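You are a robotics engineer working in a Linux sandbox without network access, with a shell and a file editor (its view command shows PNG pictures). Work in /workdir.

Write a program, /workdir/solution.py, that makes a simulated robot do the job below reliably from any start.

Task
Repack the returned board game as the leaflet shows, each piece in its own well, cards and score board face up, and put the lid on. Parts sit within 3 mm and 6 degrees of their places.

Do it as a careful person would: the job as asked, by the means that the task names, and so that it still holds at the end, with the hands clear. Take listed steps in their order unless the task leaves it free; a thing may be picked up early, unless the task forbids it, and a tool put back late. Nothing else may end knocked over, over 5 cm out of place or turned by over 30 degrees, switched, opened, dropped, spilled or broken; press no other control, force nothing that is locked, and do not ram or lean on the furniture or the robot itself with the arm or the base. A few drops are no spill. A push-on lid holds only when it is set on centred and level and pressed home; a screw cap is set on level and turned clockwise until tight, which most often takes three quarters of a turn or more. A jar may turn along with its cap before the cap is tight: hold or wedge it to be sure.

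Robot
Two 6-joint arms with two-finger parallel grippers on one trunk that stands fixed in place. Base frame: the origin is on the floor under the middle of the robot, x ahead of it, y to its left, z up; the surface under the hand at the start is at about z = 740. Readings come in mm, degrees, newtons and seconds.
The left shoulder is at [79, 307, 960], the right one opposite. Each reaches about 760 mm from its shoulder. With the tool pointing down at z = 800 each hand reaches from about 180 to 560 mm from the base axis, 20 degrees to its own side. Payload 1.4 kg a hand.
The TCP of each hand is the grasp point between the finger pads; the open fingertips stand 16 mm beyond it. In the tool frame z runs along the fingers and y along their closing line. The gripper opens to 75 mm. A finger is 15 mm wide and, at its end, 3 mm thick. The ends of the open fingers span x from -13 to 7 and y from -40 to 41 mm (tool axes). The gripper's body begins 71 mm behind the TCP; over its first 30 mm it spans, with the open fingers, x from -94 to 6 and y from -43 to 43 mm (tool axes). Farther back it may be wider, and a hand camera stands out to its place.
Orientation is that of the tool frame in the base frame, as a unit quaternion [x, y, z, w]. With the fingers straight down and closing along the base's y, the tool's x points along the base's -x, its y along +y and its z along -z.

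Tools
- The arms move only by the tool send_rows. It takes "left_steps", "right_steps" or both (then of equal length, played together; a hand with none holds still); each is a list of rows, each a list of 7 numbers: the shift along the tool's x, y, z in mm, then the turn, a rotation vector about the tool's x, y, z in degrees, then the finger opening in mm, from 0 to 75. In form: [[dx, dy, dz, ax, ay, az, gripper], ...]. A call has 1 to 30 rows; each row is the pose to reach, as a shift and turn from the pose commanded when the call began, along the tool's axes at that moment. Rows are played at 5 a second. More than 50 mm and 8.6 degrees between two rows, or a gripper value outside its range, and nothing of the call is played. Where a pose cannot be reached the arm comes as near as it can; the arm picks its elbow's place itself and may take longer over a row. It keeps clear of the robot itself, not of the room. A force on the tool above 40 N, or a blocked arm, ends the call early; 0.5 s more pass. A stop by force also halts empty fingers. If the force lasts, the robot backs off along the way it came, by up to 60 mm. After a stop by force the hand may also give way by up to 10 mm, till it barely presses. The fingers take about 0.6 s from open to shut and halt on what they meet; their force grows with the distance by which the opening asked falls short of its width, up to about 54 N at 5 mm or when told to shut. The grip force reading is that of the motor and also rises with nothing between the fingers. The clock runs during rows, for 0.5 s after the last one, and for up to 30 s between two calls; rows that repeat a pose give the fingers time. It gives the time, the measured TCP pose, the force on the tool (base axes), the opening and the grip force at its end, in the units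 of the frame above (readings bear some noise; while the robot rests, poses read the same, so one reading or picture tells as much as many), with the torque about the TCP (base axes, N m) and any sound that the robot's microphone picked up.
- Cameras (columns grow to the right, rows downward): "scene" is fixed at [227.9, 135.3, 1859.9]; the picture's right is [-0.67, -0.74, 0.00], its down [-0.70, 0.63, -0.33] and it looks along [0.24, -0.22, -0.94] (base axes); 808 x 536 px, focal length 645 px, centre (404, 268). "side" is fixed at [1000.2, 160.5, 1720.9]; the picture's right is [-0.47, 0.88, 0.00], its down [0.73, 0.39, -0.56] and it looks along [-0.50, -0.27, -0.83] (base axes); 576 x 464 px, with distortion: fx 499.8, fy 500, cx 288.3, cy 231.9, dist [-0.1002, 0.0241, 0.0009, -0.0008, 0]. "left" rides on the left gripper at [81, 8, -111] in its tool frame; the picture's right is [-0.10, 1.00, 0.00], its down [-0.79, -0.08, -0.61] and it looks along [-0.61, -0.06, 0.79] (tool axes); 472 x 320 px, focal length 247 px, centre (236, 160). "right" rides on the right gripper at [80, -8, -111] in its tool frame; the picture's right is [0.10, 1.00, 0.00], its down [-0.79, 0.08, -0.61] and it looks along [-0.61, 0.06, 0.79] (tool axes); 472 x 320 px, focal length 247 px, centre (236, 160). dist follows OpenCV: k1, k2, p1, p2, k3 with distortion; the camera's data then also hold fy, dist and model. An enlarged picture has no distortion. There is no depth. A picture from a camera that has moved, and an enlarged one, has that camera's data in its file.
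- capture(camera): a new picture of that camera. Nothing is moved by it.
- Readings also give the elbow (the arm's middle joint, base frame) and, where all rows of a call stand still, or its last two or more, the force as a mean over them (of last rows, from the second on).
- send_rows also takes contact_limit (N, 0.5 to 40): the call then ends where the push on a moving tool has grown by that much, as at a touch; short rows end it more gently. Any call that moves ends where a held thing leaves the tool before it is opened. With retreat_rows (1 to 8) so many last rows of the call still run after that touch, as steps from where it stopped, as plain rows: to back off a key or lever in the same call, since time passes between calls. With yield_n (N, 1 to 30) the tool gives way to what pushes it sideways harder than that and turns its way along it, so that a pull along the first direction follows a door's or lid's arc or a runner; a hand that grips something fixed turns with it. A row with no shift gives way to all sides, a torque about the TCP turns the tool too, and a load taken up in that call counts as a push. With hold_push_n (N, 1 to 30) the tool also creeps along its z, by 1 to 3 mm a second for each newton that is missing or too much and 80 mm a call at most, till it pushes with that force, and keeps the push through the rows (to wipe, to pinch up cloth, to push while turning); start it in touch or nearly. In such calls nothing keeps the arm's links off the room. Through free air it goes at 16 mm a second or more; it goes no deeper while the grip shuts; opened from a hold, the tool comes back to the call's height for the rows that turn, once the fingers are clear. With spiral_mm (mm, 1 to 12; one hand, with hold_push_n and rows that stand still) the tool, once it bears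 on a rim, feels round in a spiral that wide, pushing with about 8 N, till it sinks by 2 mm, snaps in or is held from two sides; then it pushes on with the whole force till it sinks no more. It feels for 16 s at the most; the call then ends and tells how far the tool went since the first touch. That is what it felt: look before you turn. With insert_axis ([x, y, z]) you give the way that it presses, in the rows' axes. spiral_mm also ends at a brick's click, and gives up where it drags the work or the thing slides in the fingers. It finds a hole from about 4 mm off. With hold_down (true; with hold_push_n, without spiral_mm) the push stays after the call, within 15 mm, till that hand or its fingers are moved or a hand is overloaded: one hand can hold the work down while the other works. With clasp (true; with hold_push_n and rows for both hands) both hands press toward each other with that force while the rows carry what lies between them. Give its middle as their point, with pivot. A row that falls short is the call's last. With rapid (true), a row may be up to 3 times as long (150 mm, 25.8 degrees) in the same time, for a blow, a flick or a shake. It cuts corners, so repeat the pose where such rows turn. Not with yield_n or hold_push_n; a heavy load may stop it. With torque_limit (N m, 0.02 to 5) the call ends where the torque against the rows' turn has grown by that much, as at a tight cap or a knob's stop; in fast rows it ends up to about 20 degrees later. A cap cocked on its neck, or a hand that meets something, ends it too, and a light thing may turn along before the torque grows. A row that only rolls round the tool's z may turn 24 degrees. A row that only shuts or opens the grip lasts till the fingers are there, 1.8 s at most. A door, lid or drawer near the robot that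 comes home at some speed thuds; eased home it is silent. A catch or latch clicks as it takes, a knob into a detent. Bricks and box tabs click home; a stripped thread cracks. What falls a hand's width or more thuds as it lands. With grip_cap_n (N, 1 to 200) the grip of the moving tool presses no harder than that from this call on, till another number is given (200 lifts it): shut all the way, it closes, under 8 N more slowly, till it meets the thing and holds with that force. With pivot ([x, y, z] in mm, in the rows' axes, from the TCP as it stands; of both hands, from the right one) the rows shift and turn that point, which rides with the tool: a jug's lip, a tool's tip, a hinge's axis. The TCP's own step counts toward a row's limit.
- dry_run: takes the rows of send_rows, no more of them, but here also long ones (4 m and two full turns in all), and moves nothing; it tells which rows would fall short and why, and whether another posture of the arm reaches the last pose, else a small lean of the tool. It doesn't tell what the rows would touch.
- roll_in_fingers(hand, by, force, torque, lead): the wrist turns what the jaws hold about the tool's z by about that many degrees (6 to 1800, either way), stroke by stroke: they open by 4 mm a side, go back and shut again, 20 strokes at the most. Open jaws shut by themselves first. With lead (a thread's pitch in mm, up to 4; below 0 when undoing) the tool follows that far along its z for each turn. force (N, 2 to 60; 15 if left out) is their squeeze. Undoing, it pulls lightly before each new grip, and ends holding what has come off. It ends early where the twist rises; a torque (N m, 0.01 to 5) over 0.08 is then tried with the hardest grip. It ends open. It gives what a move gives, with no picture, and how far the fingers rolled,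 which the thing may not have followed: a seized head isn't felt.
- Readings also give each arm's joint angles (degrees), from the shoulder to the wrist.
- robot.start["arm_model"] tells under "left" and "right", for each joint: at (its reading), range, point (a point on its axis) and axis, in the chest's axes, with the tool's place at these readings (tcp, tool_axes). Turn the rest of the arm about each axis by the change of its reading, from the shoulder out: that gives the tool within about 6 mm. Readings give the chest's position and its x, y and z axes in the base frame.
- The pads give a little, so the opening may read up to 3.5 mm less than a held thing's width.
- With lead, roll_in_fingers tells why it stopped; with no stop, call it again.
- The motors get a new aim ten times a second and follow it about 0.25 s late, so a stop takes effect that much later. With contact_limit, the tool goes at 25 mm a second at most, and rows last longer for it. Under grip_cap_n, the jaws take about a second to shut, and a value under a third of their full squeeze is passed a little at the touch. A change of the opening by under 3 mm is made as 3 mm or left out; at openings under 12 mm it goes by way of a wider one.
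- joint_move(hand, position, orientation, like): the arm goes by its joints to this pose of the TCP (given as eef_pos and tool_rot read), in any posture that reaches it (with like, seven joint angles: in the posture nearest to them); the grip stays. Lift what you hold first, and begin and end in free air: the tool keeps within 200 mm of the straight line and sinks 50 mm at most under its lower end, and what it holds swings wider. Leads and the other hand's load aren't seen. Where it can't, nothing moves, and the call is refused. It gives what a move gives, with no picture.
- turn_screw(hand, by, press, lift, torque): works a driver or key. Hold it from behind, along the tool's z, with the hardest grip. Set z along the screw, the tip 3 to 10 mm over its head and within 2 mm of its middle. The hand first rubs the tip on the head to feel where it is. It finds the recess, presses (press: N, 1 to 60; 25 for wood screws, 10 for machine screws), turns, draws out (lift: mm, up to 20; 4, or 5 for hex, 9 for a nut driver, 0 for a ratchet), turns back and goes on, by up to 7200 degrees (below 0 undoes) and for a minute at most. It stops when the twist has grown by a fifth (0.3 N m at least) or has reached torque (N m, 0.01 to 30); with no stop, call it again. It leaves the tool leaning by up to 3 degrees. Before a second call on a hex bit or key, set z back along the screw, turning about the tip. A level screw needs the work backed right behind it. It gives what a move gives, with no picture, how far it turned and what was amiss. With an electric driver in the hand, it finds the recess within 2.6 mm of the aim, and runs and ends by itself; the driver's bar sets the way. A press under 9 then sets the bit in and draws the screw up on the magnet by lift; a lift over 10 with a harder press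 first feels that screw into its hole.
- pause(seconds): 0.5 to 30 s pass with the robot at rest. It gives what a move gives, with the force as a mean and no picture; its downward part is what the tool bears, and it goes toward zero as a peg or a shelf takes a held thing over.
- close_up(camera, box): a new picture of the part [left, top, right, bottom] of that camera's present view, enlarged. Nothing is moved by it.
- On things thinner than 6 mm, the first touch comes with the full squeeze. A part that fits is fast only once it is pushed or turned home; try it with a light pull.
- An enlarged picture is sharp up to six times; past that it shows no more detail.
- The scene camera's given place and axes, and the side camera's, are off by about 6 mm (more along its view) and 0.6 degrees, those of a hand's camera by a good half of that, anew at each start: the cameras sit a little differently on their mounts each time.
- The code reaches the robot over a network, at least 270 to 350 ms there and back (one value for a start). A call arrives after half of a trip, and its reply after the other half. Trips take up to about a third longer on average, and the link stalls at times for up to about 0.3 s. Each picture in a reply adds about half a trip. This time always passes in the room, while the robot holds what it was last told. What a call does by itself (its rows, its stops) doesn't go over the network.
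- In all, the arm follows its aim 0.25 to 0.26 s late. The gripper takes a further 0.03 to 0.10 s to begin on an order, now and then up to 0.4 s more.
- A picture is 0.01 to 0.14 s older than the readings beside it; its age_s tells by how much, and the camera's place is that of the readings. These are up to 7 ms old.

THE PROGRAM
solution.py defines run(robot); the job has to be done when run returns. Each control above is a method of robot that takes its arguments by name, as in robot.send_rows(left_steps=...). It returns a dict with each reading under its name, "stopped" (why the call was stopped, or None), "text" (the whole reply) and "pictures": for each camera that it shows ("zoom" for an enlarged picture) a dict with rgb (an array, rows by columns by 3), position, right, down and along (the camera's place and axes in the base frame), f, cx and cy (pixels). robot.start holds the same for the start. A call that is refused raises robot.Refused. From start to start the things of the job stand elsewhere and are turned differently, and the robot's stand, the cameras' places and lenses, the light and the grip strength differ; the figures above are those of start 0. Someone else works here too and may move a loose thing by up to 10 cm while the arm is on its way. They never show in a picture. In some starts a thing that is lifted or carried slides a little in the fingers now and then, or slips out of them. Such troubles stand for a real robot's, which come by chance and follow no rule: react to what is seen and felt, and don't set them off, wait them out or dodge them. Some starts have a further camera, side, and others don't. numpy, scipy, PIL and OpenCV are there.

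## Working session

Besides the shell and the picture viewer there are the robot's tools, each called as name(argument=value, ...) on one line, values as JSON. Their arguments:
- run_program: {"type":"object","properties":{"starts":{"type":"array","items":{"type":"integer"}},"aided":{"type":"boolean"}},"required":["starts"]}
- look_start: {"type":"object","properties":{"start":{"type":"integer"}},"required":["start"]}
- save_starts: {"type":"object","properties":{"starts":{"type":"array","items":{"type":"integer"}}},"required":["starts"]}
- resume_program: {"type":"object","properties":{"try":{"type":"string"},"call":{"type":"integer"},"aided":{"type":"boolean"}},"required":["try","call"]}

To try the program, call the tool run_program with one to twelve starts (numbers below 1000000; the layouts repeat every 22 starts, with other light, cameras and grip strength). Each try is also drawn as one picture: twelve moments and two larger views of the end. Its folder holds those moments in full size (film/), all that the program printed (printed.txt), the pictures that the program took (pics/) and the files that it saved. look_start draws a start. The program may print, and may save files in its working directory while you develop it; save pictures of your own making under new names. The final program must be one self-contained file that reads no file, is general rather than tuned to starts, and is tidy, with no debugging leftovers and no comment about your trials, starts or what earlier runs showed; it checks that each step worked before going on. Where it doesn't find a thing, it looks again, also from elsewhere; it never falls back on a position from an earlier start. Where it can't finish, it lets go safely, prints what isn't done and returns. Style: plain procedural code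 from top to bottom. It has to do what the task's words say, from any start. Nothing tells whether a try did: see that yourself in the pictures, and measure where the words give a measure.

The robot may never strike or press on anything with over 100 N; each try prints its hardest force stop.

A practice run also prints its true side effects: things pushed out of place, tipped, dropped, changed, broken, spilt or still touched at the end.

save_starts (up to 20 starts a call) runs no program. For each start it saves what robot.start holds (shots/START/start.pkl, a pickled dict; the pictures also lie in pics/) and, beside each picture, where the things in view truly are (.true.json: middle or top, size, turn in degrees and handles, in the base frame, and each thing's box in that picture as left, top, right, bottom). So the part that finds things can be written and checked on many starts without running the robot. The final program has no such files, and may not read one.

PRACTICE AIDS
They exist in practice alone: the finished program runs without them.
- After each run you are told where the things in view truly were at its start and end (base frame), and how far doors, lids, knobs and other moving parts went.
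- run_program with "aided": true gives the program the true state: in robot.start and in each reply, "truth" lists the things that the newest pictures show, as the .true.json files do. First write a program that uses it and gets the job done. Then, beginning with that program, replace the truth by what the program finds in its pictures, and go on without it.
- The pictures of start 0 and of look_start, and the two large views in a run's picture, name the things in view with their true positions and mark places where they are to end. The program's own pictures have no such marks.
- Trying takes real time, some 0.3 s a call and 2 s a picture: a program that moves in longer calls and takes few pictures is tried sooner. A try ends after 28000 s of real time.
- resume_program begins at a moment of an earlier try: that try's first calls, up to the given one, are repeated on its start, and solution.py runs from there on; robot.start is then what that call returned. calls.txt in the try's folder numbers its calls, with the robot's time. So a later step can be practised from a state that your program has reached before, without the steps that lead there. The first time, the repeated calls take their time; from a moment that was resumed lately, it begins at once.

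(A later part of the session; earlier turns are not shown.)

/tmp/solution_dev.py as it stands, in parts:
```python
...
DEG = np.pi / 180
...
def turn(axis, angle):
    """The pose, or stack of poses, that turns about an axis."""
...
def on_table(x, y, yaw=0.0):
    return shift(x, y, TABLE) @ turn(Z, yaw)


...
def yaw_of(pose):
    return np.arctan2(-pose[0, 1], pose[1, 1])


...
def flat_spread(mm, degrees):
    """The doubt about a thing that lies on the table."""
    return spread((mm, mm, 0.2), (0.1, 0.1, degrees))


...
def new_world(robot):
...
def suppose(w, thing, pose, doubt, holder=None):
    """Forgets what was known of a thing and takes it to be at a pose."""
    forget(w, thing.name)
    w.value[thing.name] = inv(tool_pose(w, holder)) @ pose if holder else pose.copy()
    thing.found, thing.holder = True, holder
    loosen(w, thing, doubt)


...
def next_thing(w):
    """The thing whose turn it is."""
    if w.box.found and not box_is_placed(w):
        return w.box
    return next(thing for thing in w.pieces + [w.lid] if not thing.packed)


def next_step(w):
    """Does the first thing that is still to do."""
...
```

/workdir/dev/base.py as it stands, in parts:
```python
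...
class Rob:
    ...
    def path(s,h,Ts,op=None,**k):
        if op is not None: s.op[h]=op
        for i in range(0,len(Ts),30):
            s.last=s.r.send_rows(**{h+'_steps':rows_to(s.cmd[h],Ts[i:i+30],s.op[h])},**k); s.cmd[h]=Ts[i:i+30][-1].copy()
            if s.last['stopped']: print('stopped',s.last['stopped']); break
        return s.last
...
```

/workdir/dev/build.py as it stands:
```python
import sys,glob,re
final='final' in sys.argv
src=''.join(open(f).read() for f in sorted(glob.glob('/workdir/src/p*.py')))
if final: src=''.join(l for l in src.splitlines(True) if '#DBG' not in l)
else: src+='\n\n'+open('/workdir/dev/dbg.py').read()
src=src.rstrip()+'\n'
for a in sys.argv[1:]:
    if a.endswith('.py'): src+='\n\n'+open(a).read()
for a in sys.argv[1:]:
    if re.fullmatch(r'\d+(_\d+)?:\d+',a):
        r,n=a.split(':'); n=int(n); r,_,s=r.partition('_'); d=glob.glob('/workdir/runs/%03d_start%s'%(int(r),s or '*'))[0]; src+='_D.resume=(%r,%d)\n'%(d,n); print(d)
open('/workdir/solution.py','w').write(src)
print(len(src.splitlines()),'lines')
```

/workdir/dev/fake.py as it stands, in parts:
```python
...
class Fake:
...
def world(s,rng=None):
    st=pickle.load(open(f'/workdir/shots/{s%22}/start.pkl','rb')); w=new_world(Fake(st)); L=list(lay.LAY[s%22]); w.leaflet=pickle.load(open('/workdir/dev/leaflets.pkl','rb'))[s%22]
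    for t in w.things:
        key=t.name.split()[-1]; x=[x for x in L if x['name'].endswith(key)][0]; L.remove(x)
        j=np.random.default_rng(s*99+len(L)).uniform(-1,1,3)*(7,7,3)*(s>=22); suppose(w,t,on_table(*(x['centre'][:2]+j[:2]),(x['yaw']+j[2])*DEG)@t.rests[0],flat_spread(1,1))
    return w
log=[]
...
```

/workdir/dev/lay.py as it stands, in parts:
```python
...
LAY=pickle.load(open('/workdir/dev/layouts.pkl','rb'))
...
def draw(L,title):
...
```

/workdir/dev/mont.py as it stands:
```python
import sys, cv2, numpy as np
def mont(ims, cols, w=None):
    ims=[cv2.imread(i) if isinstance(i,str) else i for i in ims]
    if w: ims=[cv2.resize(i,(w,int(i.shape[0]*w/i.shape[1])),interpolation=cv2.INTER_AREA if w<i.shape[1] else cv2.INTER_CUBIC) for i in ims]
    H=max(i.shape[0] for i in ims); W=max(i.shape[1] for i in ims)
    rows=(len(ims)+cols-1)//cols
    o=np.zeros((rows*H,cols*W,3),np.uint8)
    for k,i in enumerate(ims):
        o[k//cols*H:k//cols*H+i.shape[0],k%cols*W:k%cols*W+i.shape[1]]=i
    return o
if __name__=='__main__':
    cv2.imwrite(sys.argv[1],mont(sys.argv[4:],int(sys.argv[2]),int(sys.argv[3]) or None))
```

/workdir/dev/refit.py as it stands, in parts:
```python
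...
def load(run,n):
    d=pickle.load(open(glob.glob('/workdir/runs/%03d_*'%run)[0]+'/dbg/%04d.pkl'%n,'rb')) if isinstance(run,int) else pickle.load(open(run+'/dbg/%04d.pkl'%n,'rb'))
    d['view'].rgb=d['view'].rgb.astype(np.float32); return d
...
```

```bash
cd /workdir && grep -v '#DBG' src/p8_pieces.py; grep -v '#DBG' src/pz_run.py
```

```text
# ---------------------------------------------------------------- keeping things in sight

def share_needed(thing):
    """How much of a thing's outline has to fit; one that rests on the rim of its well lies partly in the dark."""
    return 0.4 if thing.perched else 0.55


def find_again(w, view, thing, reach):
    """Matches and fits a thing that lies within reach of where it was; tells whether it is there."""
    pose, cov = pose_of(w, thing), w.cov.copy()
    on_mat = is_on_mat(thing, pose)
    matches = match(w, view, thing, [pose], reach, facing=True, ground="any")[:1]
    if on_mat:
        matches.append(best_match(w, view, thing, rest_of(thing, pose), pose, reach))

    def fit_from(start, need=np.inf):
        moved = as_step(inv(pose) @ start)
        w.cov = cov.copy()
        mm, degrees = max(2, norm(moved[:3]) - 8), max(3, norm(moved[3:]) / DEG - 8)
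        loosen(w, thing, flat_spread(mm, degrees) if on_mat else spread(mm, degrees))
        return fit(w, view, thing, start, 6 if thing.size.max() > 100 else 3.5, need)

    starts = [nearest_turn(thing, start, pose) for score, start in matches if score > 0.2] + [pose]
    # In the shade, the sides of a round thing hardly stand out against the mat.
    need = 0.4 if thing.round and on_mat else share_needed(thing)
    return fit_from(max(starts, key=fit_from), need) >= need


def follow(w, view, thing):
    """Fits a thing that should lie where it was, but may have been pushed."""
    need = share_needed(thing)
    if fit(w, view, thing, need=need, surprise=3.5 if thing is w.box else 5) >= need:
        return True
    loosen(w, thing, flat_spread(4, 2) if is_on_mat(thing, pose_of(w, thing)) else spread(3, 4))
    return fit(w, view, thing, reach=5, need=need) >= need or find_again(w, view, thing, 30)


def views_of(w, camera, thing, margin):
    """A camera's view of a thing; for the lid, which shows little but a dark side to a low hand, then the scene's."""
    yield view_of(w, camera, thing, margin)
    if thing is w.lid and camera in HANDS:
        yield view_of(w, "scene", thing, 24)


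def see(w, camera, thing, margin=8.0):
    if not any(follow(w, view, thing) for view in views_of(w, camera, thing, margin)):
        thing.found, thing.doubted = False, thing in w.pieces and thing.failures > 0
        raise Trouble("the %s is not where it was" % thing.name)
    if thing is w.box:
        follow_box(w)


def follow_held(w, view, piece, need, looseness=1):
    """Fits a piece that should sit in the fingers as it did, and gives the share that fits."""
    if w.arms[piece.holder].width < piece.width / 2:
        raise Trouble("the %s has slipped out of the fingers" % piece.name)
    loosen(w, piece, spread((0.2, 0.1, 0.4), (max(0.2, piece.swivel / 12), 0.8, 0.2)) * looseness)
    return fit(w, view, piece, need=need, surprise=4)


def see_held(w, piece):
    """Looks, well above all else, how a piece sits in the fingers, and raises Slid if that has changed much."""
    hand, held, at = piece.holder, w.value[piece.name], w.index[piece.name]
    view = view_of(w, hand, piece, 14)
    share, support = follow_held(w, view, piece, np.inf), piece.support
    cov, values, pads = w.cov.copy(), dict(w.value), tool_pose(w, hand) @ shift(*PAD)
    slides = [pads @ shift(0, 0, mm) @ turn(Y, degrees * DEG) @ turn(X, aside * DEG) @ shift(*-PAD) @ held
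              for aside in (0, -12, 12) if abs(aside) < 2 * piece.swivel
              for degrees in (0, -12, 12, -26, 26) for mm in (0, 4, -4, 8, 12)]
    near = share >= (0.6 if piece.die else 0.72)
    best_start(w, view, piece, slides[:1 if near else None], spread((3, 0.3, 3), (piece.swivel, 10, 0.7)), 2.5)
    better = fit(w, view, piece)
    moved = as_step(inv(held) @ w.value[piece.name])
    beyond_doubt = moved @ inv(cov[at, at] + w.cov[at, at]) @ moved > 3.5 ** 2
    slid = as_step(shift(*-PAD) @ w.value[piece.name] @ inv(held) @ shift(*PAD))
    # The wider the swing, the better it has to fit, since an edge behind the piece may pass for one of its own.
    need = 0.55 + 0.35 * ramp(norm(slid[3:]) / DEG, 15, 30)
    if better < need or piece.support < support * (0.97 if beyond_doubt and near else 1.18):
        w.cov, w.value = cov, values
        if fit(w, view, piece, need=0.35, surprise=4) < 0.35:
            raise Trouble("the %s is not seen in the fingers" % piece.name)
    elif np.abs(slid / spread(2, 4)).max() > 1:
        raise Slid("the %s has slid in the fingers" % piece.name)


def fit_lengthwise(w, view, board):
    """Fits the score board, which may have slid along its length, and tells whether it was seen.

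    Its ends are easily mistaken for the fence or the wall, so the ends of its stripes tell how far it has slid.
    """
    pose, slides = inv(camera_belief(w, view.camera)[0]) @ pose_of(w, board), np.arange(-14, 15)
    line, striped = np.array([(x, y, 0) for y in (-2, 2) for x in range(-106, 107)]), 0
    outlines = hand_outlines(w, view)
    for points, colour in board.marks:
        if colour != "yellow":
            pixels = project(view, carry(pose, line + points.mean(0))).reshape(2, -1, 2)
            rgb, seen = sample(view, pixels), in_sight(view, pixels, outlines, 2)
            striped += ((likeness(view, rgb, colour) - likeness(view, rgb, "tan")) * seen).sum(0)
    slid = slides[np.argmax(np.convolve(striped, np.ones(185), "valid") - 0.4 * np.abs(slides))]
    before, lengthwise = w.value[board.name], w.index[board.name].start
    w.value[board.name] = before @ shift(slid)
    w.cov[lengthwise, lengthwise] += 0.7 ** 2
    seen = fit(w, view, board, surprise=5) >= 0.45
    if not seen:
        w.value[board.name] = before
    return seen


def read_pips(w, view, die):
    """Notes which face a die shows and tells whether that was plain; the pips tell well how the die lies."""
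    pose = inv(camera_belief(w, view.camera)[0]) @ pose_of(w, die)
    rgb = sample(view, project(view, carry(pose, np.vstack([PIP_SPOTS, BETWEEN_PIPS])))[None])[0] + 1
    paleness = rgb.min(1) / rgb.max(1)
    paleness = paleness[:9] - np.median(paleness[9:])
    shown = paleness > 0.55 * paleness.max()
    plain = shows_top(view, pose) and paleness.max() > 0.2 and shown.sum() <= 6 and (shown == shown[::-1]).all()
    if plain:
        die.lines = pips(PIP_SPOTS[shown])
    return plain


def locate(w, hand, thing):
    """Makes sure that nothing has been moved, and finds a thing exactly from the hand above it."""
    w.overview = take_view(w, "scene")
    gone = [other for other in w.things if other.found and not other.packed and not still_there(w, other)]
    if thing.die:
        thing.lines = []
    view = not gone and next((view for view in views_of(w, hand, thing, 24) if find_again(w, view, thing, 22)), None)
    if not view:
        for other in gone or [thing]:
            other.found = False
        thing.doubted = not gone and thing in w.pieces
        raise Trouble("the %s is not where it was" % (gone or [thing])[0].name)
    if thing.die:
        read_pips(w, view, thing)


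# ---------------------------------------------------------------- dragging things over the mat

# In which parts of its way a thing is shifted along x, shifted along y, and turned.
TIMINGS = [((0, 1), (0, 1), (0, 1)), ((0, 0.6), (0.4, 1), (0, 1)), ((0, 0.5), (0, 0.5), (0.5, 1)),
           ((0.5, 1), (0.5, 1), (0, 0.5)), ((0, 0.7), (0, 0.7), (0.3, 1)), ((0, 1), (0, 1), (0.5, 0.95)),
           ((0, 0.35), (0.3, 1), (0.3, 0.7))]
# How far below a thing's top the fingertips aim, to hold it by friction.
PUSH = 14.0


def ground_way(start, place, spin, timing):
    shares = ramp(np.linspace(0, 1, 50)[:, None], *np.transpose(timing))
    way = turn(Z, spin * shares[:, 2]) @ shift(*-start[:3, 3]) @ start
    way[:, :3, 3] = start[:3, 3] + np.r_[place - start[:2, 3], 0] * shares
    return way


def is_hit(thing, way, solids, margin):
    """Whether a thing that is dragged along a way comes nearer to a solid than the margin, and than it is."""
    balls = footprint(thing)
    return any(gap.min() < min(margin, gap[0] - 1) for gap in (clearance(way, balls, [solid]) for solid in solids))


def dragging_plan(w, thing, way, hold, slack):
    """The hand and the grip that take a thing farthest along a way, and how many of its poses they reach."""
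    grips, opening, push = hold
    grips, move = np.array(grips), (inv(way[0]) @ way[-1])[:3, 3]
    heading = move @ grips[:, :3, :3] / (norm(move) + 1)
    # A fingertip that bears down while it runs ahead of the wrist digs in.
    ahead = heading @ (50, 0, 182) + np.abs(heading[:, 1]) * opening / 2
    awkward = 2 * (1 + grips[:, 2, 2]) + 3 * ramp(ahead, 10, 50) * bool(push)
    awkward += np.random.default_rng(thing.failures).uniform(0, min(thing.failures, 4), len(grips))
    options, least = [], len(way) / (8 if thing is w.box else 1.5)
    for hand in HANDS:
        for grip, extra, cost in zip(grips, awkward, strain(w, hand, way @ grips[:, None], slack)):
            reached = int(np.argmin(np.r_[np.isfinite(cost), False]))
            options += [(cost[:end].max() + extra + 8 * (1 - end / len(way)), hand, grip, end)
                        for end in {reached, reached * 4 // 5, reached // 2} if end > least]
    held = [thing] + [piece for piece in w.pieces if piece.packed and thing is w.box]
    others, balls = obstacles(w, held), hand_points(opening)
    for _, hand, grip, end in possible(options)[:150]:
        tools = way[:end] @ grip
        ways = approach(tools[[0, -1]], REACH_IN)
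        if (np.isfinite(strain(w, hand, ways, slack)).all()
                and clearance(ways[0], balls, solids_of(w, held)).min() > -0.5
                and clearance(np.concatenate([tools, *ways]), balls, others).min() > 6 - 1.5 * slack):
            return hand, grip, end
    return None


def fingertips_on(point, yaw, tilt, roll=0):
    """The tool's pose with the lowest edge of its fingertips on a point."""
    axes = turn(Z, yaw) @ turn(Y, -tilt * DEG) @ DOWN @ turn(Z, roll * DEG)
    return shift(*point) @ axes @ shift(-FINGER_FRONT, FINGER[0, 2] * np.sign(roll), -FINGER[0, 0])


def top_grips(thing, inset=None):
    """Tool poses in a thing's frame with the fingertips on its top: at its middle, or inset from its near edges."""
    poses = []
    for yaw in around(24):
        place = np.sign(np.round([np.cos(yaw), np.sin(yaw)], 3)) * (inset - thing.size[:2] / 2) if inset else (0, 0)
        poses += [fingertips_on((*place, thing.size[2] / 2), yaw, tilt) for tilt in (10, 22, 34)]
    return poses


def drag(w, thing, ways, *holds):
    """Slides a thing along the first of some ways that a hand can follow, and tells whether there was one.

    Each hold gives grips, an opening and a push in mm. With a push the fingers bear on the thing, else they pinch it.
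    """
    for slack, hold, way in product((0, SLACK), holds, ways):
        plan = dragging_plan(w, thing, way, hold, slack)
        if plan:
            break
    else:
        return False
    (hand, grip, end), (_, opening, push) = plan, hold
    take_over(w, hand)
    w.arms[hand].opening = opening
    travel(w, hand, approach(way[0] @ grip, REACH_IN)[-1])
    locate(w, hand, thing)
    for distance in (22, 3 * bool(push)):
        start = nearest_turn(thing, pose_of(w, thing), way[0])
        close_in(w, hand, shift(*PAD), approach(start @ grip, [distance])[0] @ shift(*PAD), 1.8, 2, pace=8)
        if distance > 3:
            see(w, hand, thing)
    thing.found = False
    tools = [tool_pose(w, hand)]
    if push:
        tools += between(tools[-1], raised(start @ grip, -push), 4, 3)
    else:
        set_fingers(w, hand, 0, 3, grip_cap_n=45 if thing is w.box else GRIP_FORCE)
    for pose in way[end - 1:2:-4][::-1]:
        tools += between(tools[-1], raised(pose @ grip, -push), 9, 4)
    lead(w, {hand: tools[1:]}, 3)
    if not push:
        close_in(w, hand, inv(grip), way[end - 1], (5, 5, 50), (90, 90, 2), 2)
        set_fingers(w, hand, opening, 2)
    slide(w, hand, approach(tool_pose(w, hand), REACH_IN)[-1], 10)
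    park(w, hand)
    suppose(w, thing, way[end - 1], flat_spread(15, 8))
    thing.found = find_again(w, view_of(w, "scene", thing, 50), thing, 45)
    if not thing.found:
        survey(w)
    follow_box(w)
    return True


def drag_nearer(w, thing):
    """Slides a thing that lies far out towards the robot, held anyhow, and tells whether it could."""
    start = pose_of(w, thing)
    away = min((start[:2, 3] - shoulder(hand)[:2] for hand in HANDS), key=norm)
    if norm(away) < 540 or not is_on_mat(thing, start):
        return False
    ways = [ground_way(start, start[:2, 3] - turn(Z, aside * DEG)[:2, :2] @ away * length / norm(away), 0, TIMINGS[0])
            for length in (90, 50) for aside in (0, -25, 25, -50, 50)]
    ways = [way for way in ways if not is_hit(thing, way, obstacles(w, [thing])[1:], 20)]
    level, yaws = inv(start) @ shift(*start[:3, 3]), range(-90, 91, 10)
    pinches = [level @ pose @ shift(z=-back) for back in (0, 4)
               for pose, _ in grips(5, [(yaw, 0) for yaw in yaws], (32, 42, 49, 54.5, 58.5))]
    holds = [(pinches, min(norm(thing.size[:2]) + OPEN_TO_GRIP, 75), 0)]
    if thing.size.max() > 100:
        holds.append((top_grips(thing, 20), 14, PUSH))
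    # Rolled so that its camera is out of the way, the hand lies flatter and reaches farther than it can grip.
    top = 0, 0, extent(thing, start)[1][2] - start[2, 3]
    holds.append(([level @ fingertips_on(top, yaw * DEG, tilt, roll)
                   for yaw, tilt, roll in product(yaws, (50, 56, 62), (-60, 60))], 0, 9))
    return drag(w, thing, ways, *holds)


# ---------------------------------------------------------------- handling the pieces

GRIP_FORCE = 25
CARRY_HEIGHT = BOX_TOP + 14


def pick_up(w, hand, piece, grip):
    take_over(w, hand)
    w.arms[hand].opening = opening_for(w, pose_of(w, piece), grip)
    tool = way_to_thing(w, hand, piece, pose_of(w, piece), grip)[1] @ grip[0]
    travel(w, hand, approach(tool, REACH_IN)[-1])
    locate(w, hand, piece)
    cost, pose = way_to_thing(w, hand, piece, pose_of(w, piece), grip, true_joints(w, hand, tool), SLACK)
    if not np.isfinite(cost):
        raise Trouble("the %s cannot be gripped as planned" % piece.name)
    seize = inv(pose_of(w, piece)) @ pose @ grip[0]
    above = extent(piece, pose)[1][2] + 4 - carry(pose @ grip[0], [(0, 0, 16)])[0, 2]
    for distance, mm in ((min(above / 0.88, 40), 2.0), (0, 1.5), (0, 1.2)):
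        goal = approach(pose_of(w, piece) @ seize, [distance])[0]
        close_in(w, hand, shift(*PAD), goal @ shift(*PAD), mm, 1.5, pace=8 if distance else 4)
        if mm > 1.2:
            see(w, hand, piece)
    # The shutting fingers push the piece to their middle and turn it square with their pads.
    off = as_step(shift(*-PAD) @ inv(tool_pose(w, hand)) @ pose_of(w, piece) @ seize @ shift(*PAD))
    held = shift(*PAD) @ as_pose(off * (1, 0, 1, 0, 1, 0)) @ shift(*-PAD) @ inv(seize)
    piece.perched, piece.alarms = False, 0
    set_fingers(w, hand, 0, 3, grip_cap_n=GRIP_FORCE)
    if abs(w.arms[hand].width - grip[1] + 1) > 4.5:
        piece.found = False
        raise Trouble("the fingers missed the %s" % piece.name)
    suppose(w, piece, tool_pose(w, hand) @ held, spread((1, 0.35, 1), (1, 2, 0.7)), hand)
    piece.taken, piece.width = inv(seize), grip[1]
    slide(w, hand, approach(tool_pose(w, hand), [22], is_in_box(w, pose))[0], 6, 0)
    rise(w, hand, CARRY_HEIGHT)


def grip_on(w, piece):
    return inv(w.value[piece.name]), piece.width


def despite_slides(w, step, piece, *details):
    """Does a step with a piece that is held, and begins it anew when the piece slides in the fingers."""
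    for _ in range(5):
        try:
            see_held(w, piece)
            return step(w, piece, *details)
        except Slid:
            rise(w, piece.holder, CARRY_HEIGHT)
            if piece.name == "tub" and is_in_box(w, raised(pose_of(w, piece), -CARRY_HEIGHT)):
                # Its pale body, which tells how it leans, stands out only against the mat.
                swing(w, piece.holder, WAITING)
                loosen(w, piece, spread((2, 0, 2), (0, 8, 0)))
    raise Trouble("the %s keeps sliding in the fingers" % piece.name)


def release(w, piece, rest, doubt):
    """Opens the fingers a little, and draws the hand back from a piece that should come to rest at a pose."""
    hand = piece.holder
    suppose(w, piece, rest, doubt)
    set_fingers(w, hand, piece.width + OPEN_TO_RELEASE, 2)
    tool = tool_pose(w, hand)
    lead(w, {hand: between(tool, approach(tool, [38])[0], 6, 2)})


def put_down(w, piece, place, watch=True):
    """Sets a piece that is held down on the mat."""
    hand = piece.holder
    cost, place, tool = way_to_rest(w, hand, piece, place, grip_on(w, piece), LEANS_AT_NEED, SLACK)
    if not np.isfinite(cost):
        raise Trouble("the %s cannot be put down as planned" % piece.name)
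    travel(w, hand, approach(tool, [CARRY_HEIGHT])[0])
    if watch:
        see_held(w, piece)
    close_in(w, hand, shift(*PAD), approach(tool, [8])[0] @ shift(*PAD), 1.5, 1.5, pace=8)
    drop = extent(piece, pose_of(w, piece))[0][2] - TABLE + 2.5
    for _ in range(3):
        start = tool_pose(w, hand)
        lead(w, {hand: between(start, raised(start, -drop), 2, 2)})
        if (start - tool_pose(w, hand))[2, 3] < drop - 1.5:
            break
        drop = 3.5
    # A hand that still pushes would spring onto the mat as it opens.
    lead(w, {hand: [tool_pose(w, hand)]})
    release(w, piece, shift(*(pose_of(w, piece) - place)[:2, 3]) @ place, flat_spread(2, 3))
    see(w, hand, piece, 24)


def lay_down(w, piece):
    """Puts a piece that is held back on the mat as it seems to sit in the fingers, or else as it was taken."""
    hand = piece.holder
    for held in (w.value[piece.name], piece.taken):
        w.value[piece.name] = held
        plans = possible(plan for rest in piece.rests
                         for plan in resting_plans(w, piece, hand, grip_on(w, piece), rest, hand, (), LEANS_AT_NEED))
        if plans:
            return put_down(w, piece, plans[0][1], False)
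    raise Trouble("there is no place to put the %s down" % piece.name)


def insert(w, piece):
    """Lowers a piece that is held into its well, watching both, and lets it go there."""
    hand = piece.holder
    cost, free = way_to_seat(w, hand, piece, grip_on(w, piece), pose_of(w, w.box), SLACK)
    if not np.isfinite(cost):
        raise Trouble("the %s is not held so that it can go into its well" % piece.name)
    low, high = extent(piece, free)
    depth = piece.rim - low[2]
    turns = np.array([2, 2, np.degrees(1 / (high - low)[:2].max())]).clip(0.4, 2)

    def steer(height, aside=(0, 0), mm=0.0, tries=1, pace=1.5):
        goal = pose_of(w, w.box) @ shift(*aside, depth + height) @ free
        close_in(w, hand, w.value[piece.name], goal, mm, turns, tries, pace)

    def look(touched=False):
        """Where the piece is against the mouth of its well; it counts as higher if one end of it is."""
        view = view_of(w, hand, piece, 22)
        if follow_held(w, view, piece, 0.35) < 0.35 and not (touched and follow_held(w, view, piece, 0.5, 4) >= 0.5):
            # A dark piece is hard to tell from the mouth of its well; in the end the look from higher up has to do.
            piece.alarms += 1
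            if piece.alarms <= 2:
                raise Slid("the %s has slid in the fingers" % piece.name)
        if touched:
            loosen(w, w.box, flat_spread(0.7, 0.25))
        if fit(w, view, w.box, need=0.6, surprise=3.5) < 0.6:
            see(w, hand, w.box)
        if piece.size.max() > 100:
            # The ends of a long piece lie out of the hand camera's view.
            view = view_of(w, "scene", w.box, 15)
            fit(w, view, w.box, need=0.5, surprise=5)
            fit_lengthwise(w, view, piece)
        off = inv(pose_of(w, w.box)) @ pose_of(w, piece) - free
        return off[:3, 3] + (0, 0, max(0, (block(*piece.size) @ off[2, :3]).max() - 1.3) - depth)

    travel(w, hand, raised(pose_of(w, w.box) @ free, CARRY_HEIGHT - low[2]) @ inv(w.value[piece.name]))
    see_held(w, piece)
    see(w, hand, w.box)
    steer(9, mm=2.0, tries=2, pace=8)
    see(w, hand, w.box)
    toward = (inv(pose_of(w, w.box)) @ tool_pose(w, hand))[:2, 0]
    for aside in np.array([0, 0, 1.0, -1.0, 0, 2.0, -2.0])[:, None] * toward:
        for _ in range(3):
            steer(2.5, aside, (0.7, 0.7, 1.2), 3, 3)
            if np.abs(look()[:2] - aside).max() < 0.9:
                break
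        for height in (-1, -5):
            steer(max(height, -depth - 1), aside)
        if look(True)[2] < max(-2.8, 0.6 - depth):
            break
    else:
        raise Trouble("the %s does not go into its well" % piece.name)
    for _ in range(2):
        steer(-depth - 1, aside, (3, 3, 1.7), 1, 2)
    release(w, piece, pose_of(w, piece), spread(2, 4))
    see(w, hand, w.box)
    if not is_seated(w, hand, piece):
        raise Trouble("the %s has not settled in its well" % piece.name)


def set_aside(w, piece, entries, keep_clear=(), limit=np.inf):
    """Moves a piece to a better place on the mat, if one is found at a cost under the limit."""
    cost, hand, grip, place = staging_plan(w, piece, entries, keep_clear)
    if cost < limit:
        pick_up(w, hand, piece, grip)
        despite_slides(w, put_down, piece, place)
    return cost < limit


def make_room(w, piece, keep_clear=()):
    """Moves the nearest neighbour away from a piece that cannot be gripped."""
    place = pose_of(w, piece)[:3, 3]
    others = possible((gaps(place, solids_of(w, [other])[0]), other) for other in w.pieces
                      if other is not piece and not other.packed)
    for distance, other in others:
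        if distance < 190 and set_aside(w, other, [], list(keep_clear) + [(shift(*place), np.full(3, 190.0))]):
            return
    piece.found, piece.doubted = False, piece in w.pieces
    raise Trouble("no hand can grip the %s" % piece.name)


def pack(w, piece):
    """Takes a piece one step towards its well."""
    entries = ways_in(w, piece, pose_of(w, w.box))
    cost, hand, grip = direct_plan(w, piece, pose_of(w, piece), entries)
    if cost > 3 and set_aside(w, piece, entries, limit=cost - 1):
        return
    if not np.isfinite(cost):
        return drag_nearer(w, piece) or make_room(w, piece)
    pick_up(w, hand, piece, grip)
    despite_slides(w, insert, piece)


def inspect(w, pieces):
    """Looks once more whether pieces lie in their wells, before they are covered."""
    sides = []
    for _ in range(3):
        hand = look_from_new_side(w, np.mean([pose_of(w, piece)[:3, 3] for piece in pieces], 0) + (0, 0, 18), sides)
        see(w, hand or "scene", w.box)
        pieces = [piece for piece in pieces if not is_seated(w, hand or "scene", piece)]
        if not pieces:
            return
    raise Trouble("the %s is no longer in its well" % pieces[0].name)


# ---------------------------------------------------------------- the job

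def free_hands(w):
    """Opens the hands, unless they still hold a piece."""
    if w.clasped:
        unclasp_lid(w)
        w.lid.found = False
    for hand, arm in w.arms.items():
        if abs(arm.width - arm.opening) > 3:
            set_fingers(w, hand, arm.opening, 2)
        piece = held_by(w, hand)
        if piece and arm.width < piece.width / 2:
            suppose(w, piece, pose_of(w, piece), spread(5, 5))
            piece.found = False
        if arm.opening == 0 and not held_by(w, hand):
            set_fingers(w, hand, arm.width + 10, 2)


def next_thing(w):
    """The thing whose turn it is."""
    if w.box.found and not box_is_placed(w):
        return w.box
    return next(thing for thing in w.pieces + [w.lid] if not thing.packed)


def next_step(w):
    """Does the first thing that is still to do."""
    for piece in w.pieces:
        if piece.holder:
            return lay_down(w, piece)
    missing = [thing.name for thing in w.things if not thing.found]
    if missing:
        raise Trouble("not found: " + ", ".join(missing))
    thing = next_thing(w)
    thing.tries += 1
    if thing is w.box:
        return place_box(w)
    if thing is w.lid:
        return close_box(w)
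    if thing is w.pieces[-1] and not is_in_box(w, pose_of(w, thing)):
        inspect(w, w.pieces[:-1])
    pack(w, thing)


def finish(w):
    """Puts down what is still held and takes the hands away."""
    for hand in HANDS:
        for _ in range(3):
            with suppress(Trouble):
                free_hands(w)
                if held_by(w, hand):
                    lay_down(w, held_by(w, hand))
                park(w, hand)
                break


def run(robot):
    w = new_world(robot)
    look_round = True
    while not w.lid.packed and all(thing.failures < 7 and thing.tries < 14 for thing in w.things):
        try:
            if look_round:
                free_hands(w)
                survey(w)
            look_round = False
            next_step(w)
        except Trouble as trouble:
            print("Trouble: %s." % trouble)
            next_thing(w).failures += 1
            look_round = True
    finish(w)
    left = [thing.name for thing in w.pieces + [w.lid] if not thing.packed]
    print("Not done: %s." % ", ".join(left) if left else "The game is packed and its lid is on.")
```

```bash
cd /workdir && python dev/build.py && cd dev && cat lay.py | head -30 && python - <<'E'
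import lay,pickle,numpy as np
lf=pickle.load(open('leaflets.pkl','rb'))
for s in range(22):
    L=lay.LAY[s]
    d={x['name']:x for x in L}
    f=lambda n:'%4d %4d %4d'%(*d[n]['centre'][:2],d[n]['yaw'])
    P=np.array([x['centre'][:2] for x in L if x['name'] not in('blue game box','picture lid','score board')])
    print(s,'box',f('blue game box'),'lid',f('picture lid'),'board',f('score board'),'pieces',P.min(0).round(),P.max(0).round(),'leaf',lf[s][0][:2,3].round(),lf[s][1].round())
print(set(x['name'] for x in lay.LAY[0]))
E
```

```text
2755 lines
import sys,pickle; sys.path[:0]=['/workdir/dev']
import numpy as np,cv2
from mont import mont
LAY=pickle.load(open('/workdir/dev/layouts.pkl','rb'))
C={'box':(120,60,0),'pawn':(0,150,0),'die':(0,0,220),'timer':(0,0,0),'tub':(0,190,230),'pack':(200,0,200),'board':(60,120,180),'lid':(200,160,0)}
def px(p): return (int(140-p[1]*.24),int(190-(p[0]-100)*.24))
def draw(L,title):
    im=np.full((195,290,3),255,np.uint8); cv2.rectangle(im,(0,0),(289,194),(0,0,0))
    for s in (1,-1): cv2.circle(im,px((60,300*s)),int(520*.24),(220,220,220))
    cv2.rectangle(im,px((245,110)),px((395,-110)),(200,200,255)); cv2.line(im,px((725,226)),px((725,-226)),(150,150,150))
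    for t in L:
        k=t['name'].split()[-1]
        if k not in C: continue
        a=np.radians(t['yaw']); R=np.array([[np.cos(a),-np.sin(a)],[np.sin(a),np.cos(a)]]); h=np.array(t['size'][:2])/2
        P=[px(R@(h*s)+t['centre'][:2]) for s in ((1,1),(1,-1),(-1,-1),(-1,1))]; cv2.polylines(im,[np.array(P)],True,C[k],1,cv2.LINE_AA)
        if k in('box','lid'): cv2.line(im,px(t['centre']),px(R@(0,60)+t['centre'][:2]),C[k])
    cv2.putText(im,title,(4,14),0,.45,(0,0,0)); return im
if __name__=='__main__': cv2.imwrite('/workdir/v/a.png',mont([draw(LAY[s],str(s)) for s in range(22)],5))
0 box  520  -90  -90 lid  549 -427  106 board  288 -284  -58 pieces [ 345. -233.] [653. 295.] leaf [ 867. -188.] [150. 226. 150.]
1 box  589  -66  178 lid  681 -441  -60 board  455 -330   73 pieces [ 361. -154.] [576. 437.] leaf [866. -58.] [150. 226. 150.]
2 box  590  -19    9 lid  577 -255  -77 board  360 -309   91 pieces [ 283. -158.] [640. 345.] leaf [ 891. -102.] [150. 226. 150.]
3 box  338  -15 -162 lid  571 -168  -87 board  278 -187  172 pieces [291.  23.] [656. 445.] leaf [866.  48.] [150. 230. 150.]
4 box  462 -142 -175 lid  594 -375  -80 board  392 -364  -50 pieces [ 291. -136.] [679. 288.] leaf [ 886. -135.] [150. 223. 150.]
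5 box  460   24 -174 lid  586 -270  -98 board  352 -128   10 pieces [390. 165.] [664. 408.] leaf [895. 123.] [150. 227. 150.]
6 box  372 -287  -81 lid  716 -501   61 board  473 -489  175 pieces [ 279. -112.] [691. 314.] leaf [867. -95.] [150. 226. 150.]
7 box  580 -120  167 lid  579 -392  -84 board  302 -349  -73 pieces [ 377. -157.] [662. 385.] leaf [861. -92.] [150. 220. 150.]
8 box  445  -60   97 lid  564 -336  -72 board  337 -287 -136 pieces [288. -50.] [692. 344.] leaf [ 893. -102.] [150. 225. 150.]
9 box  393   31 -175 lid  582 -299 -102 board  312 -215    1 pieces [247. -94.] [677. 334.] leaf [893.  15.] [150. 225. 150.]
10 box  470 -142   42 lid  704 -444   15 board  441 -396  -76 pieces [253. -36.] [664. 359.] leaf [873. -55.] [150. 226. 150.]
11 box  519  119    2 lid  588 -320  -93 board  460  -99 -166 pieces [364. -22.] [691. 432.] leaf [883.   0.] [150. 226. 150.]
12 box  384  -11  166 lid  586 -282   87 board  408 -259 -114 pieces [ 334. -136.] [682. 416.] leaf [895. -70.] [150. 225. 150.]
13 box  462  -28  171 lid  587 -359  -83 board  349 -288  -64 pieces [ 273. -109.] [773. 382.] leaf [884. -41.] [150. 225. 150.]
14 box  589  152  100 lid  562 -167  -83 board  290  -63  -75 pieces [297.  79.] [673. 537.] leaf [871. 145.] [150. 233. 150.]
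15 box  426   55   19 lid  600 -310   91 board  436 -228  -95 pieces [372.   9.] [688. 500.] leaf [871.  80.] [150. 228. 150.]
16 box  450  -35 -144 lid  575 -357 -102 board  429 -398   92 pieces [ 262. -206.] [753. 377.] leaf [892. -99.] [150. 226. 150.]
17 box  367 -105 -176 lid  589 -393 -165 board  607 -209  -17 pieces [347. -71.] [688. 435.] leaf [886. -58.] [150. 226. 150.]
18 box  413  -58   11 lid  572 -299  -86 board  364 -389  157 pieces [314.  43.] [653. 374.] leaf [877. -74.] [150. 232. 150.]
19 box  339 -118 -173 lid  652 -454  -85 board  519 -262 -171 pieces [ 376. -144.] [607. 327.] leaf [891. -62.] [150. 226. 150.]
20 box  497 -126  -97 lid  606 -475  -90 board  347 -256   80 pieces [ 359. -131.] [672. 330.] leaf [ 879. -134.] [150. 226. 150.]
21 box  612  -71  108 lid  572 -397  -85 board  309 -149   77 pieces [ 342. -125.] [713. 432.] leaf [933.  10.] [150. 225. 150.]
{'picture lid', 'card pack', 'game die', 'score board', 'token tub', 'sand timer', 'blue game box', 'game pawn'}
```

```bash
cd /workdir/dev && cat > rnd.py <<'E'
"""planning-only test on random layouts"""
import fake
from fake import *
LF=pickle.load(open('/workdir/dev/leaflets.pkl','rb'))
def rect(c,size,yaw):
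    R=turn(Z,yaw)[:2,:2]; h=np.array(size[:2])/2
    t=np.linspace(-1,1,15); P=np.vstack([np.c_[t,t*0+1],np.c_[t,t*0-1],np.c_[t*0+1,t],np.c_[t*0-1,t],[[0,0]]])*h
    return P@R.T+c,(np.array(c),R,h)
def gap(a,b):
    def g(P,S): c,R,h=S; return norm(np.maximum(np.abs((P-c)@R)-h,0),axis=1).min()
    return min(g(a[0],b[1]),g(b[0],a[1]))
def mingaps():
    out=[]
    for L in lay.LAY.values() if isinstance(lay.LAY,dict) else lay.LAY:
        Rr=[rect(x['centre'][:2],x['size'],x['yaw']*DEG) for x in L]
        out.append(min(gap(a,b) for i,a in enumerate(Rr) for b in Rr[:i]))
    return np.round(out)
def rworld(s):
    rng=np.random.default_rng(s); a=rng.integers(22)
    st=pickle.load(open(f'/workdir/shots/{a}/start.pkl','rb')); w=new_world(Fake(st)); w.leaflet=LF[a]; y0=LF[a][0][1,3]
    leaf=rect(LF[a][0][:2,3],2*LF[a][1],yaw_of(LF[a][0]))
    while True:
        placed=[];L=[]
        for t in [w.lid,w.box,w.pieces[-1]]+w.pieces[:-1]:
            key=t.name.split()[-1]
            for _ in range(200):
                b=rng.integers(22); c=[x for x in lay.LAY[b] if x['name'].endswith(key)]; x=c[rng.integers(len(c))]
                p=np.array(x['centre'][:2])+(0,(y0-LF[b][0][1,3])*.7)+rng.normal(0,18,2)
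                yaw=(x['yaw']+rng.normal(0,6)+180*rng.integers(2))*DEG if t is w.lid else rng.uniform(-np.pi,np.pi)
                r=rect(p,t.size,yaw)
                if r[0][:,0].min()>200 and gap(r,leaf)>12 and all(gap(r,o)>18 for o in placed): break
            else: break
            placed.append(r); L.append(dict(name=t.name,centre=np.r_[p,0],size=t.size,yaw=yaw/DEG)); suppose(w,t,on_table(*p,yaw)@t.rests[0],flat_spread(1,1))
        else: return w,L
def play(s):
    w,L=rworld(s); log.clear(); t0=time.time(); tr=0
    while not w.lid.packed and all(t.failures<7 and t.tries<14 for t in w.things):
        try: next_step(w)
        except Pulled: pass
        except Trouble as e:
            log.append('[TROUBLE %s]'%e); next_thing(w).failures+=1
            for t in w.things: t.found=True
    return w,L,time.time()-t0
if __name__=='__main__':
  if len(sys.argv)==1: print(mingaps())
  else:
    for s in range(int(sys.argv[1]),int(sys.argv[2])):
        w,L,dt=play(s)
        print(s,'OK' if w.lid.packed else 'FAIL','%.0fs'%dt,len(log),' '.join(log).replace(' >','>'),flush=True)
E
python rnd.py; (OMP_NUM_THREADS=1 timeout 550 python rnd.py 0 60 > /tmp/r0.txt 2>&1 &) ; OMP_NUM_THREADS=1 timeout 550 python rnd.py 60 120 > /tmp/r1.txt 2>&1; cat /tmp/r0.txt /tmp/r1.txt | cut -d' ' -f1-4 | tr '\n' ';'
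```

```text
[18. 32.  0.  0. 31.  0. 27. 21. 22.  0. 22. 16. 21.  0.  0. 41. 19.  0. 35. 24. 22. 32.]
0 OK 12s 28;1 OK 18s 27;2 OK 19s 25;3 OK 16s 24;4 OK 10s 18;5 OK 21s 23;6 OK 12s 24;7 FAIL 66s 7;8 OK 18s 22;9 OK 12s 25;10 OK 23s 26;11 OK 14s 22;12 OK 41s 22;13 OK 16s 18;14 OK 11s 27;15 OK 16s 18;16 OK 17s 26;17 OK 10s 20;18 OK 11s 22;19 OK 16s 27;20 OK 13s 31;21 OK 17s 23;22 OK 22s 27;23 OK 31s 26;24 OK 17s 29;25 OK 29s 23;26 OK 17s 29;60 OK 15s 22;61 OK 12s 24;62 OK 14s 20;63 OK 16s 26;64 OK 8s 18;65 OK 10s 25;66 OK 14s 24;67 OK 26s 25;68 OK 37s 31;69 OK 28s 25;70 OK 16s 25;71 OK 17s 24;72 OK 11s 26;73 OK 23s 26;74 OK 19s 17;75 OK 15s 25;76 OK 11s 25;77 OK 15s 25;78 OK 16s 29;79 OK 25s 26;80 OK 17s 22;81 OK 10s 22;82 OK 17s 26;83 OK 13s 31;84 OK 14s 20;85 OK 9s 22;86 OK 16s 24;87 OK 14s 24;88 OK 18s 23;89 OK 16s 22;90 OK 17s 31;91 OK 26s 25;
```

```bash
cd /workdir/dev && (OMP_NUM_THREADS=1 nohup python rnd.py 200 500 > /tmp/r2.txt 2>&1 &) ; grep -h "FAIL\|TROUBLE" /tmp/r0.txt /tmp/r1.txt | cut -c1-700; cat > rd.py <<'E'
from rnd import *
import cv2
ims=[]
for s in map(int,sys.argv[1:]):
    w,L=rworld(s); ims.append(cv2.resize(lay.draw(L,str(s)),None,fx=2,fy=2)); print(s,[(x['name'][:6],*map(int,x['centre'][:2]),int(x['yaw'])) for x in L],w.leaflet[0][:2,3].round())
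cv2.imwrite('/workdir/v/a.png',mont(ims,2))
E
python rd.py 7; python - <<'E'
import sys; sys.path[:0]=['/workdir/dev']
from rnd import *
for s in (2,3,5,9,13,14,17):
    L=lay.LAY[s]; Rr=[rect(x['centre'][:2],x['size'],x['yaw']*DEG) for x in L]
    g,i,j=min((gap(a,b),i,j) for i,a in enumerate(Rr) for j,b in enumerate(Rr[:i])); print(s,g,L[i]['name'],L[i]['size'],L[j]['name'],L[j]['size'])
E
```

```text
7 FAIL 66s 7 [TROUBLE no hand can grip the score board] [TROUBLE no hand can grip the score board] [TROUBLE no hand can grip the score board] [TROUBLE no hand can grip the score board] [TROUBLE no hand can grip the score board] [TROUBLE no hand can grip the score board] [TROUBLE no hand can grip the score board]
7 [('lid', 592, -428, -88), ('box', 354, -312, 115), ('score ', 438, -191, -63), ('orange', 526, 287, 172), ('purple', 646, 205, 63), ('tub', 492, 221, -35), ('timer', 311, 204, 61), ('first ', 330, 122, -132), ('second', 426, 123, 25), ('green ', 667, -6, 18), ('red pa', 607, 253, -169), ('blue p', 531, 48, -29), ('yellow', 486, 106, 105)] [ 879. -134.]
2 0.0 game die [18.0, 18.0, 18.0] game die [18.0, 18.0, 18.0]
3 0.0 game die [18.0, 18.0, 18.0] game die [18.0, 18.0, 18.0]
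5 0.0 game pawn [18.0, 18.0, 32.0] game pawn [18.0, 18.0, 32.0]
9 0.0 game pawn [18.0, 18.0, 32.0] game pawn [18.0, 18.0, 32.0]
13 0.0 game pawn [18.0, 18.0, 32.0] game pawn [18.0, 18.0, 32.0]
14 0.0 game pawn [18.0, 18.0, 32.0] game pawn [18.0, 18.0, 32.0]
17 0.0 blue game box [220.0, 150.0, 48.0] blue game box [220.0, 150.0, 48.0]
```

View /workdir/v/a.png

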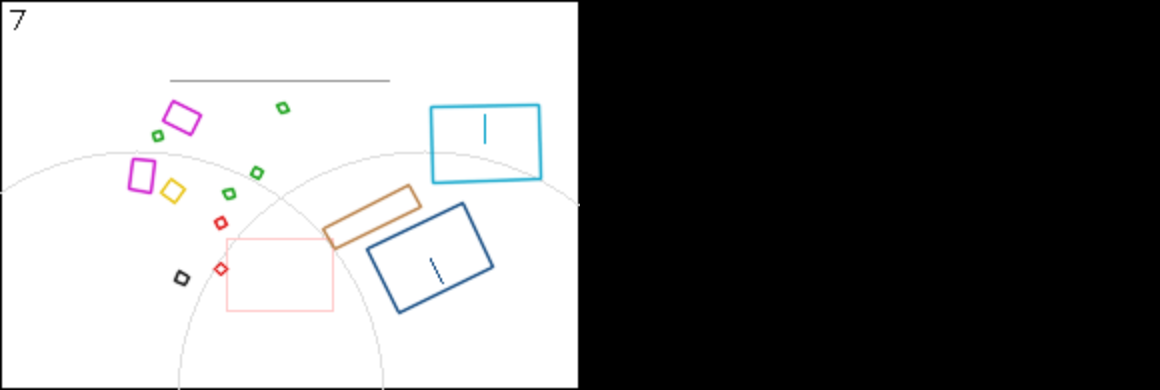

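```bash
cd /workdir/dev && (OMP_NUM_THREADS=1 nohup python rnd.py 500 800 > /tmp/r3.txt 2>&1 &) ; sleep 575; cat /tmp/r2.txt /tmp/r3.txt | wc -l
```

```text
63
```

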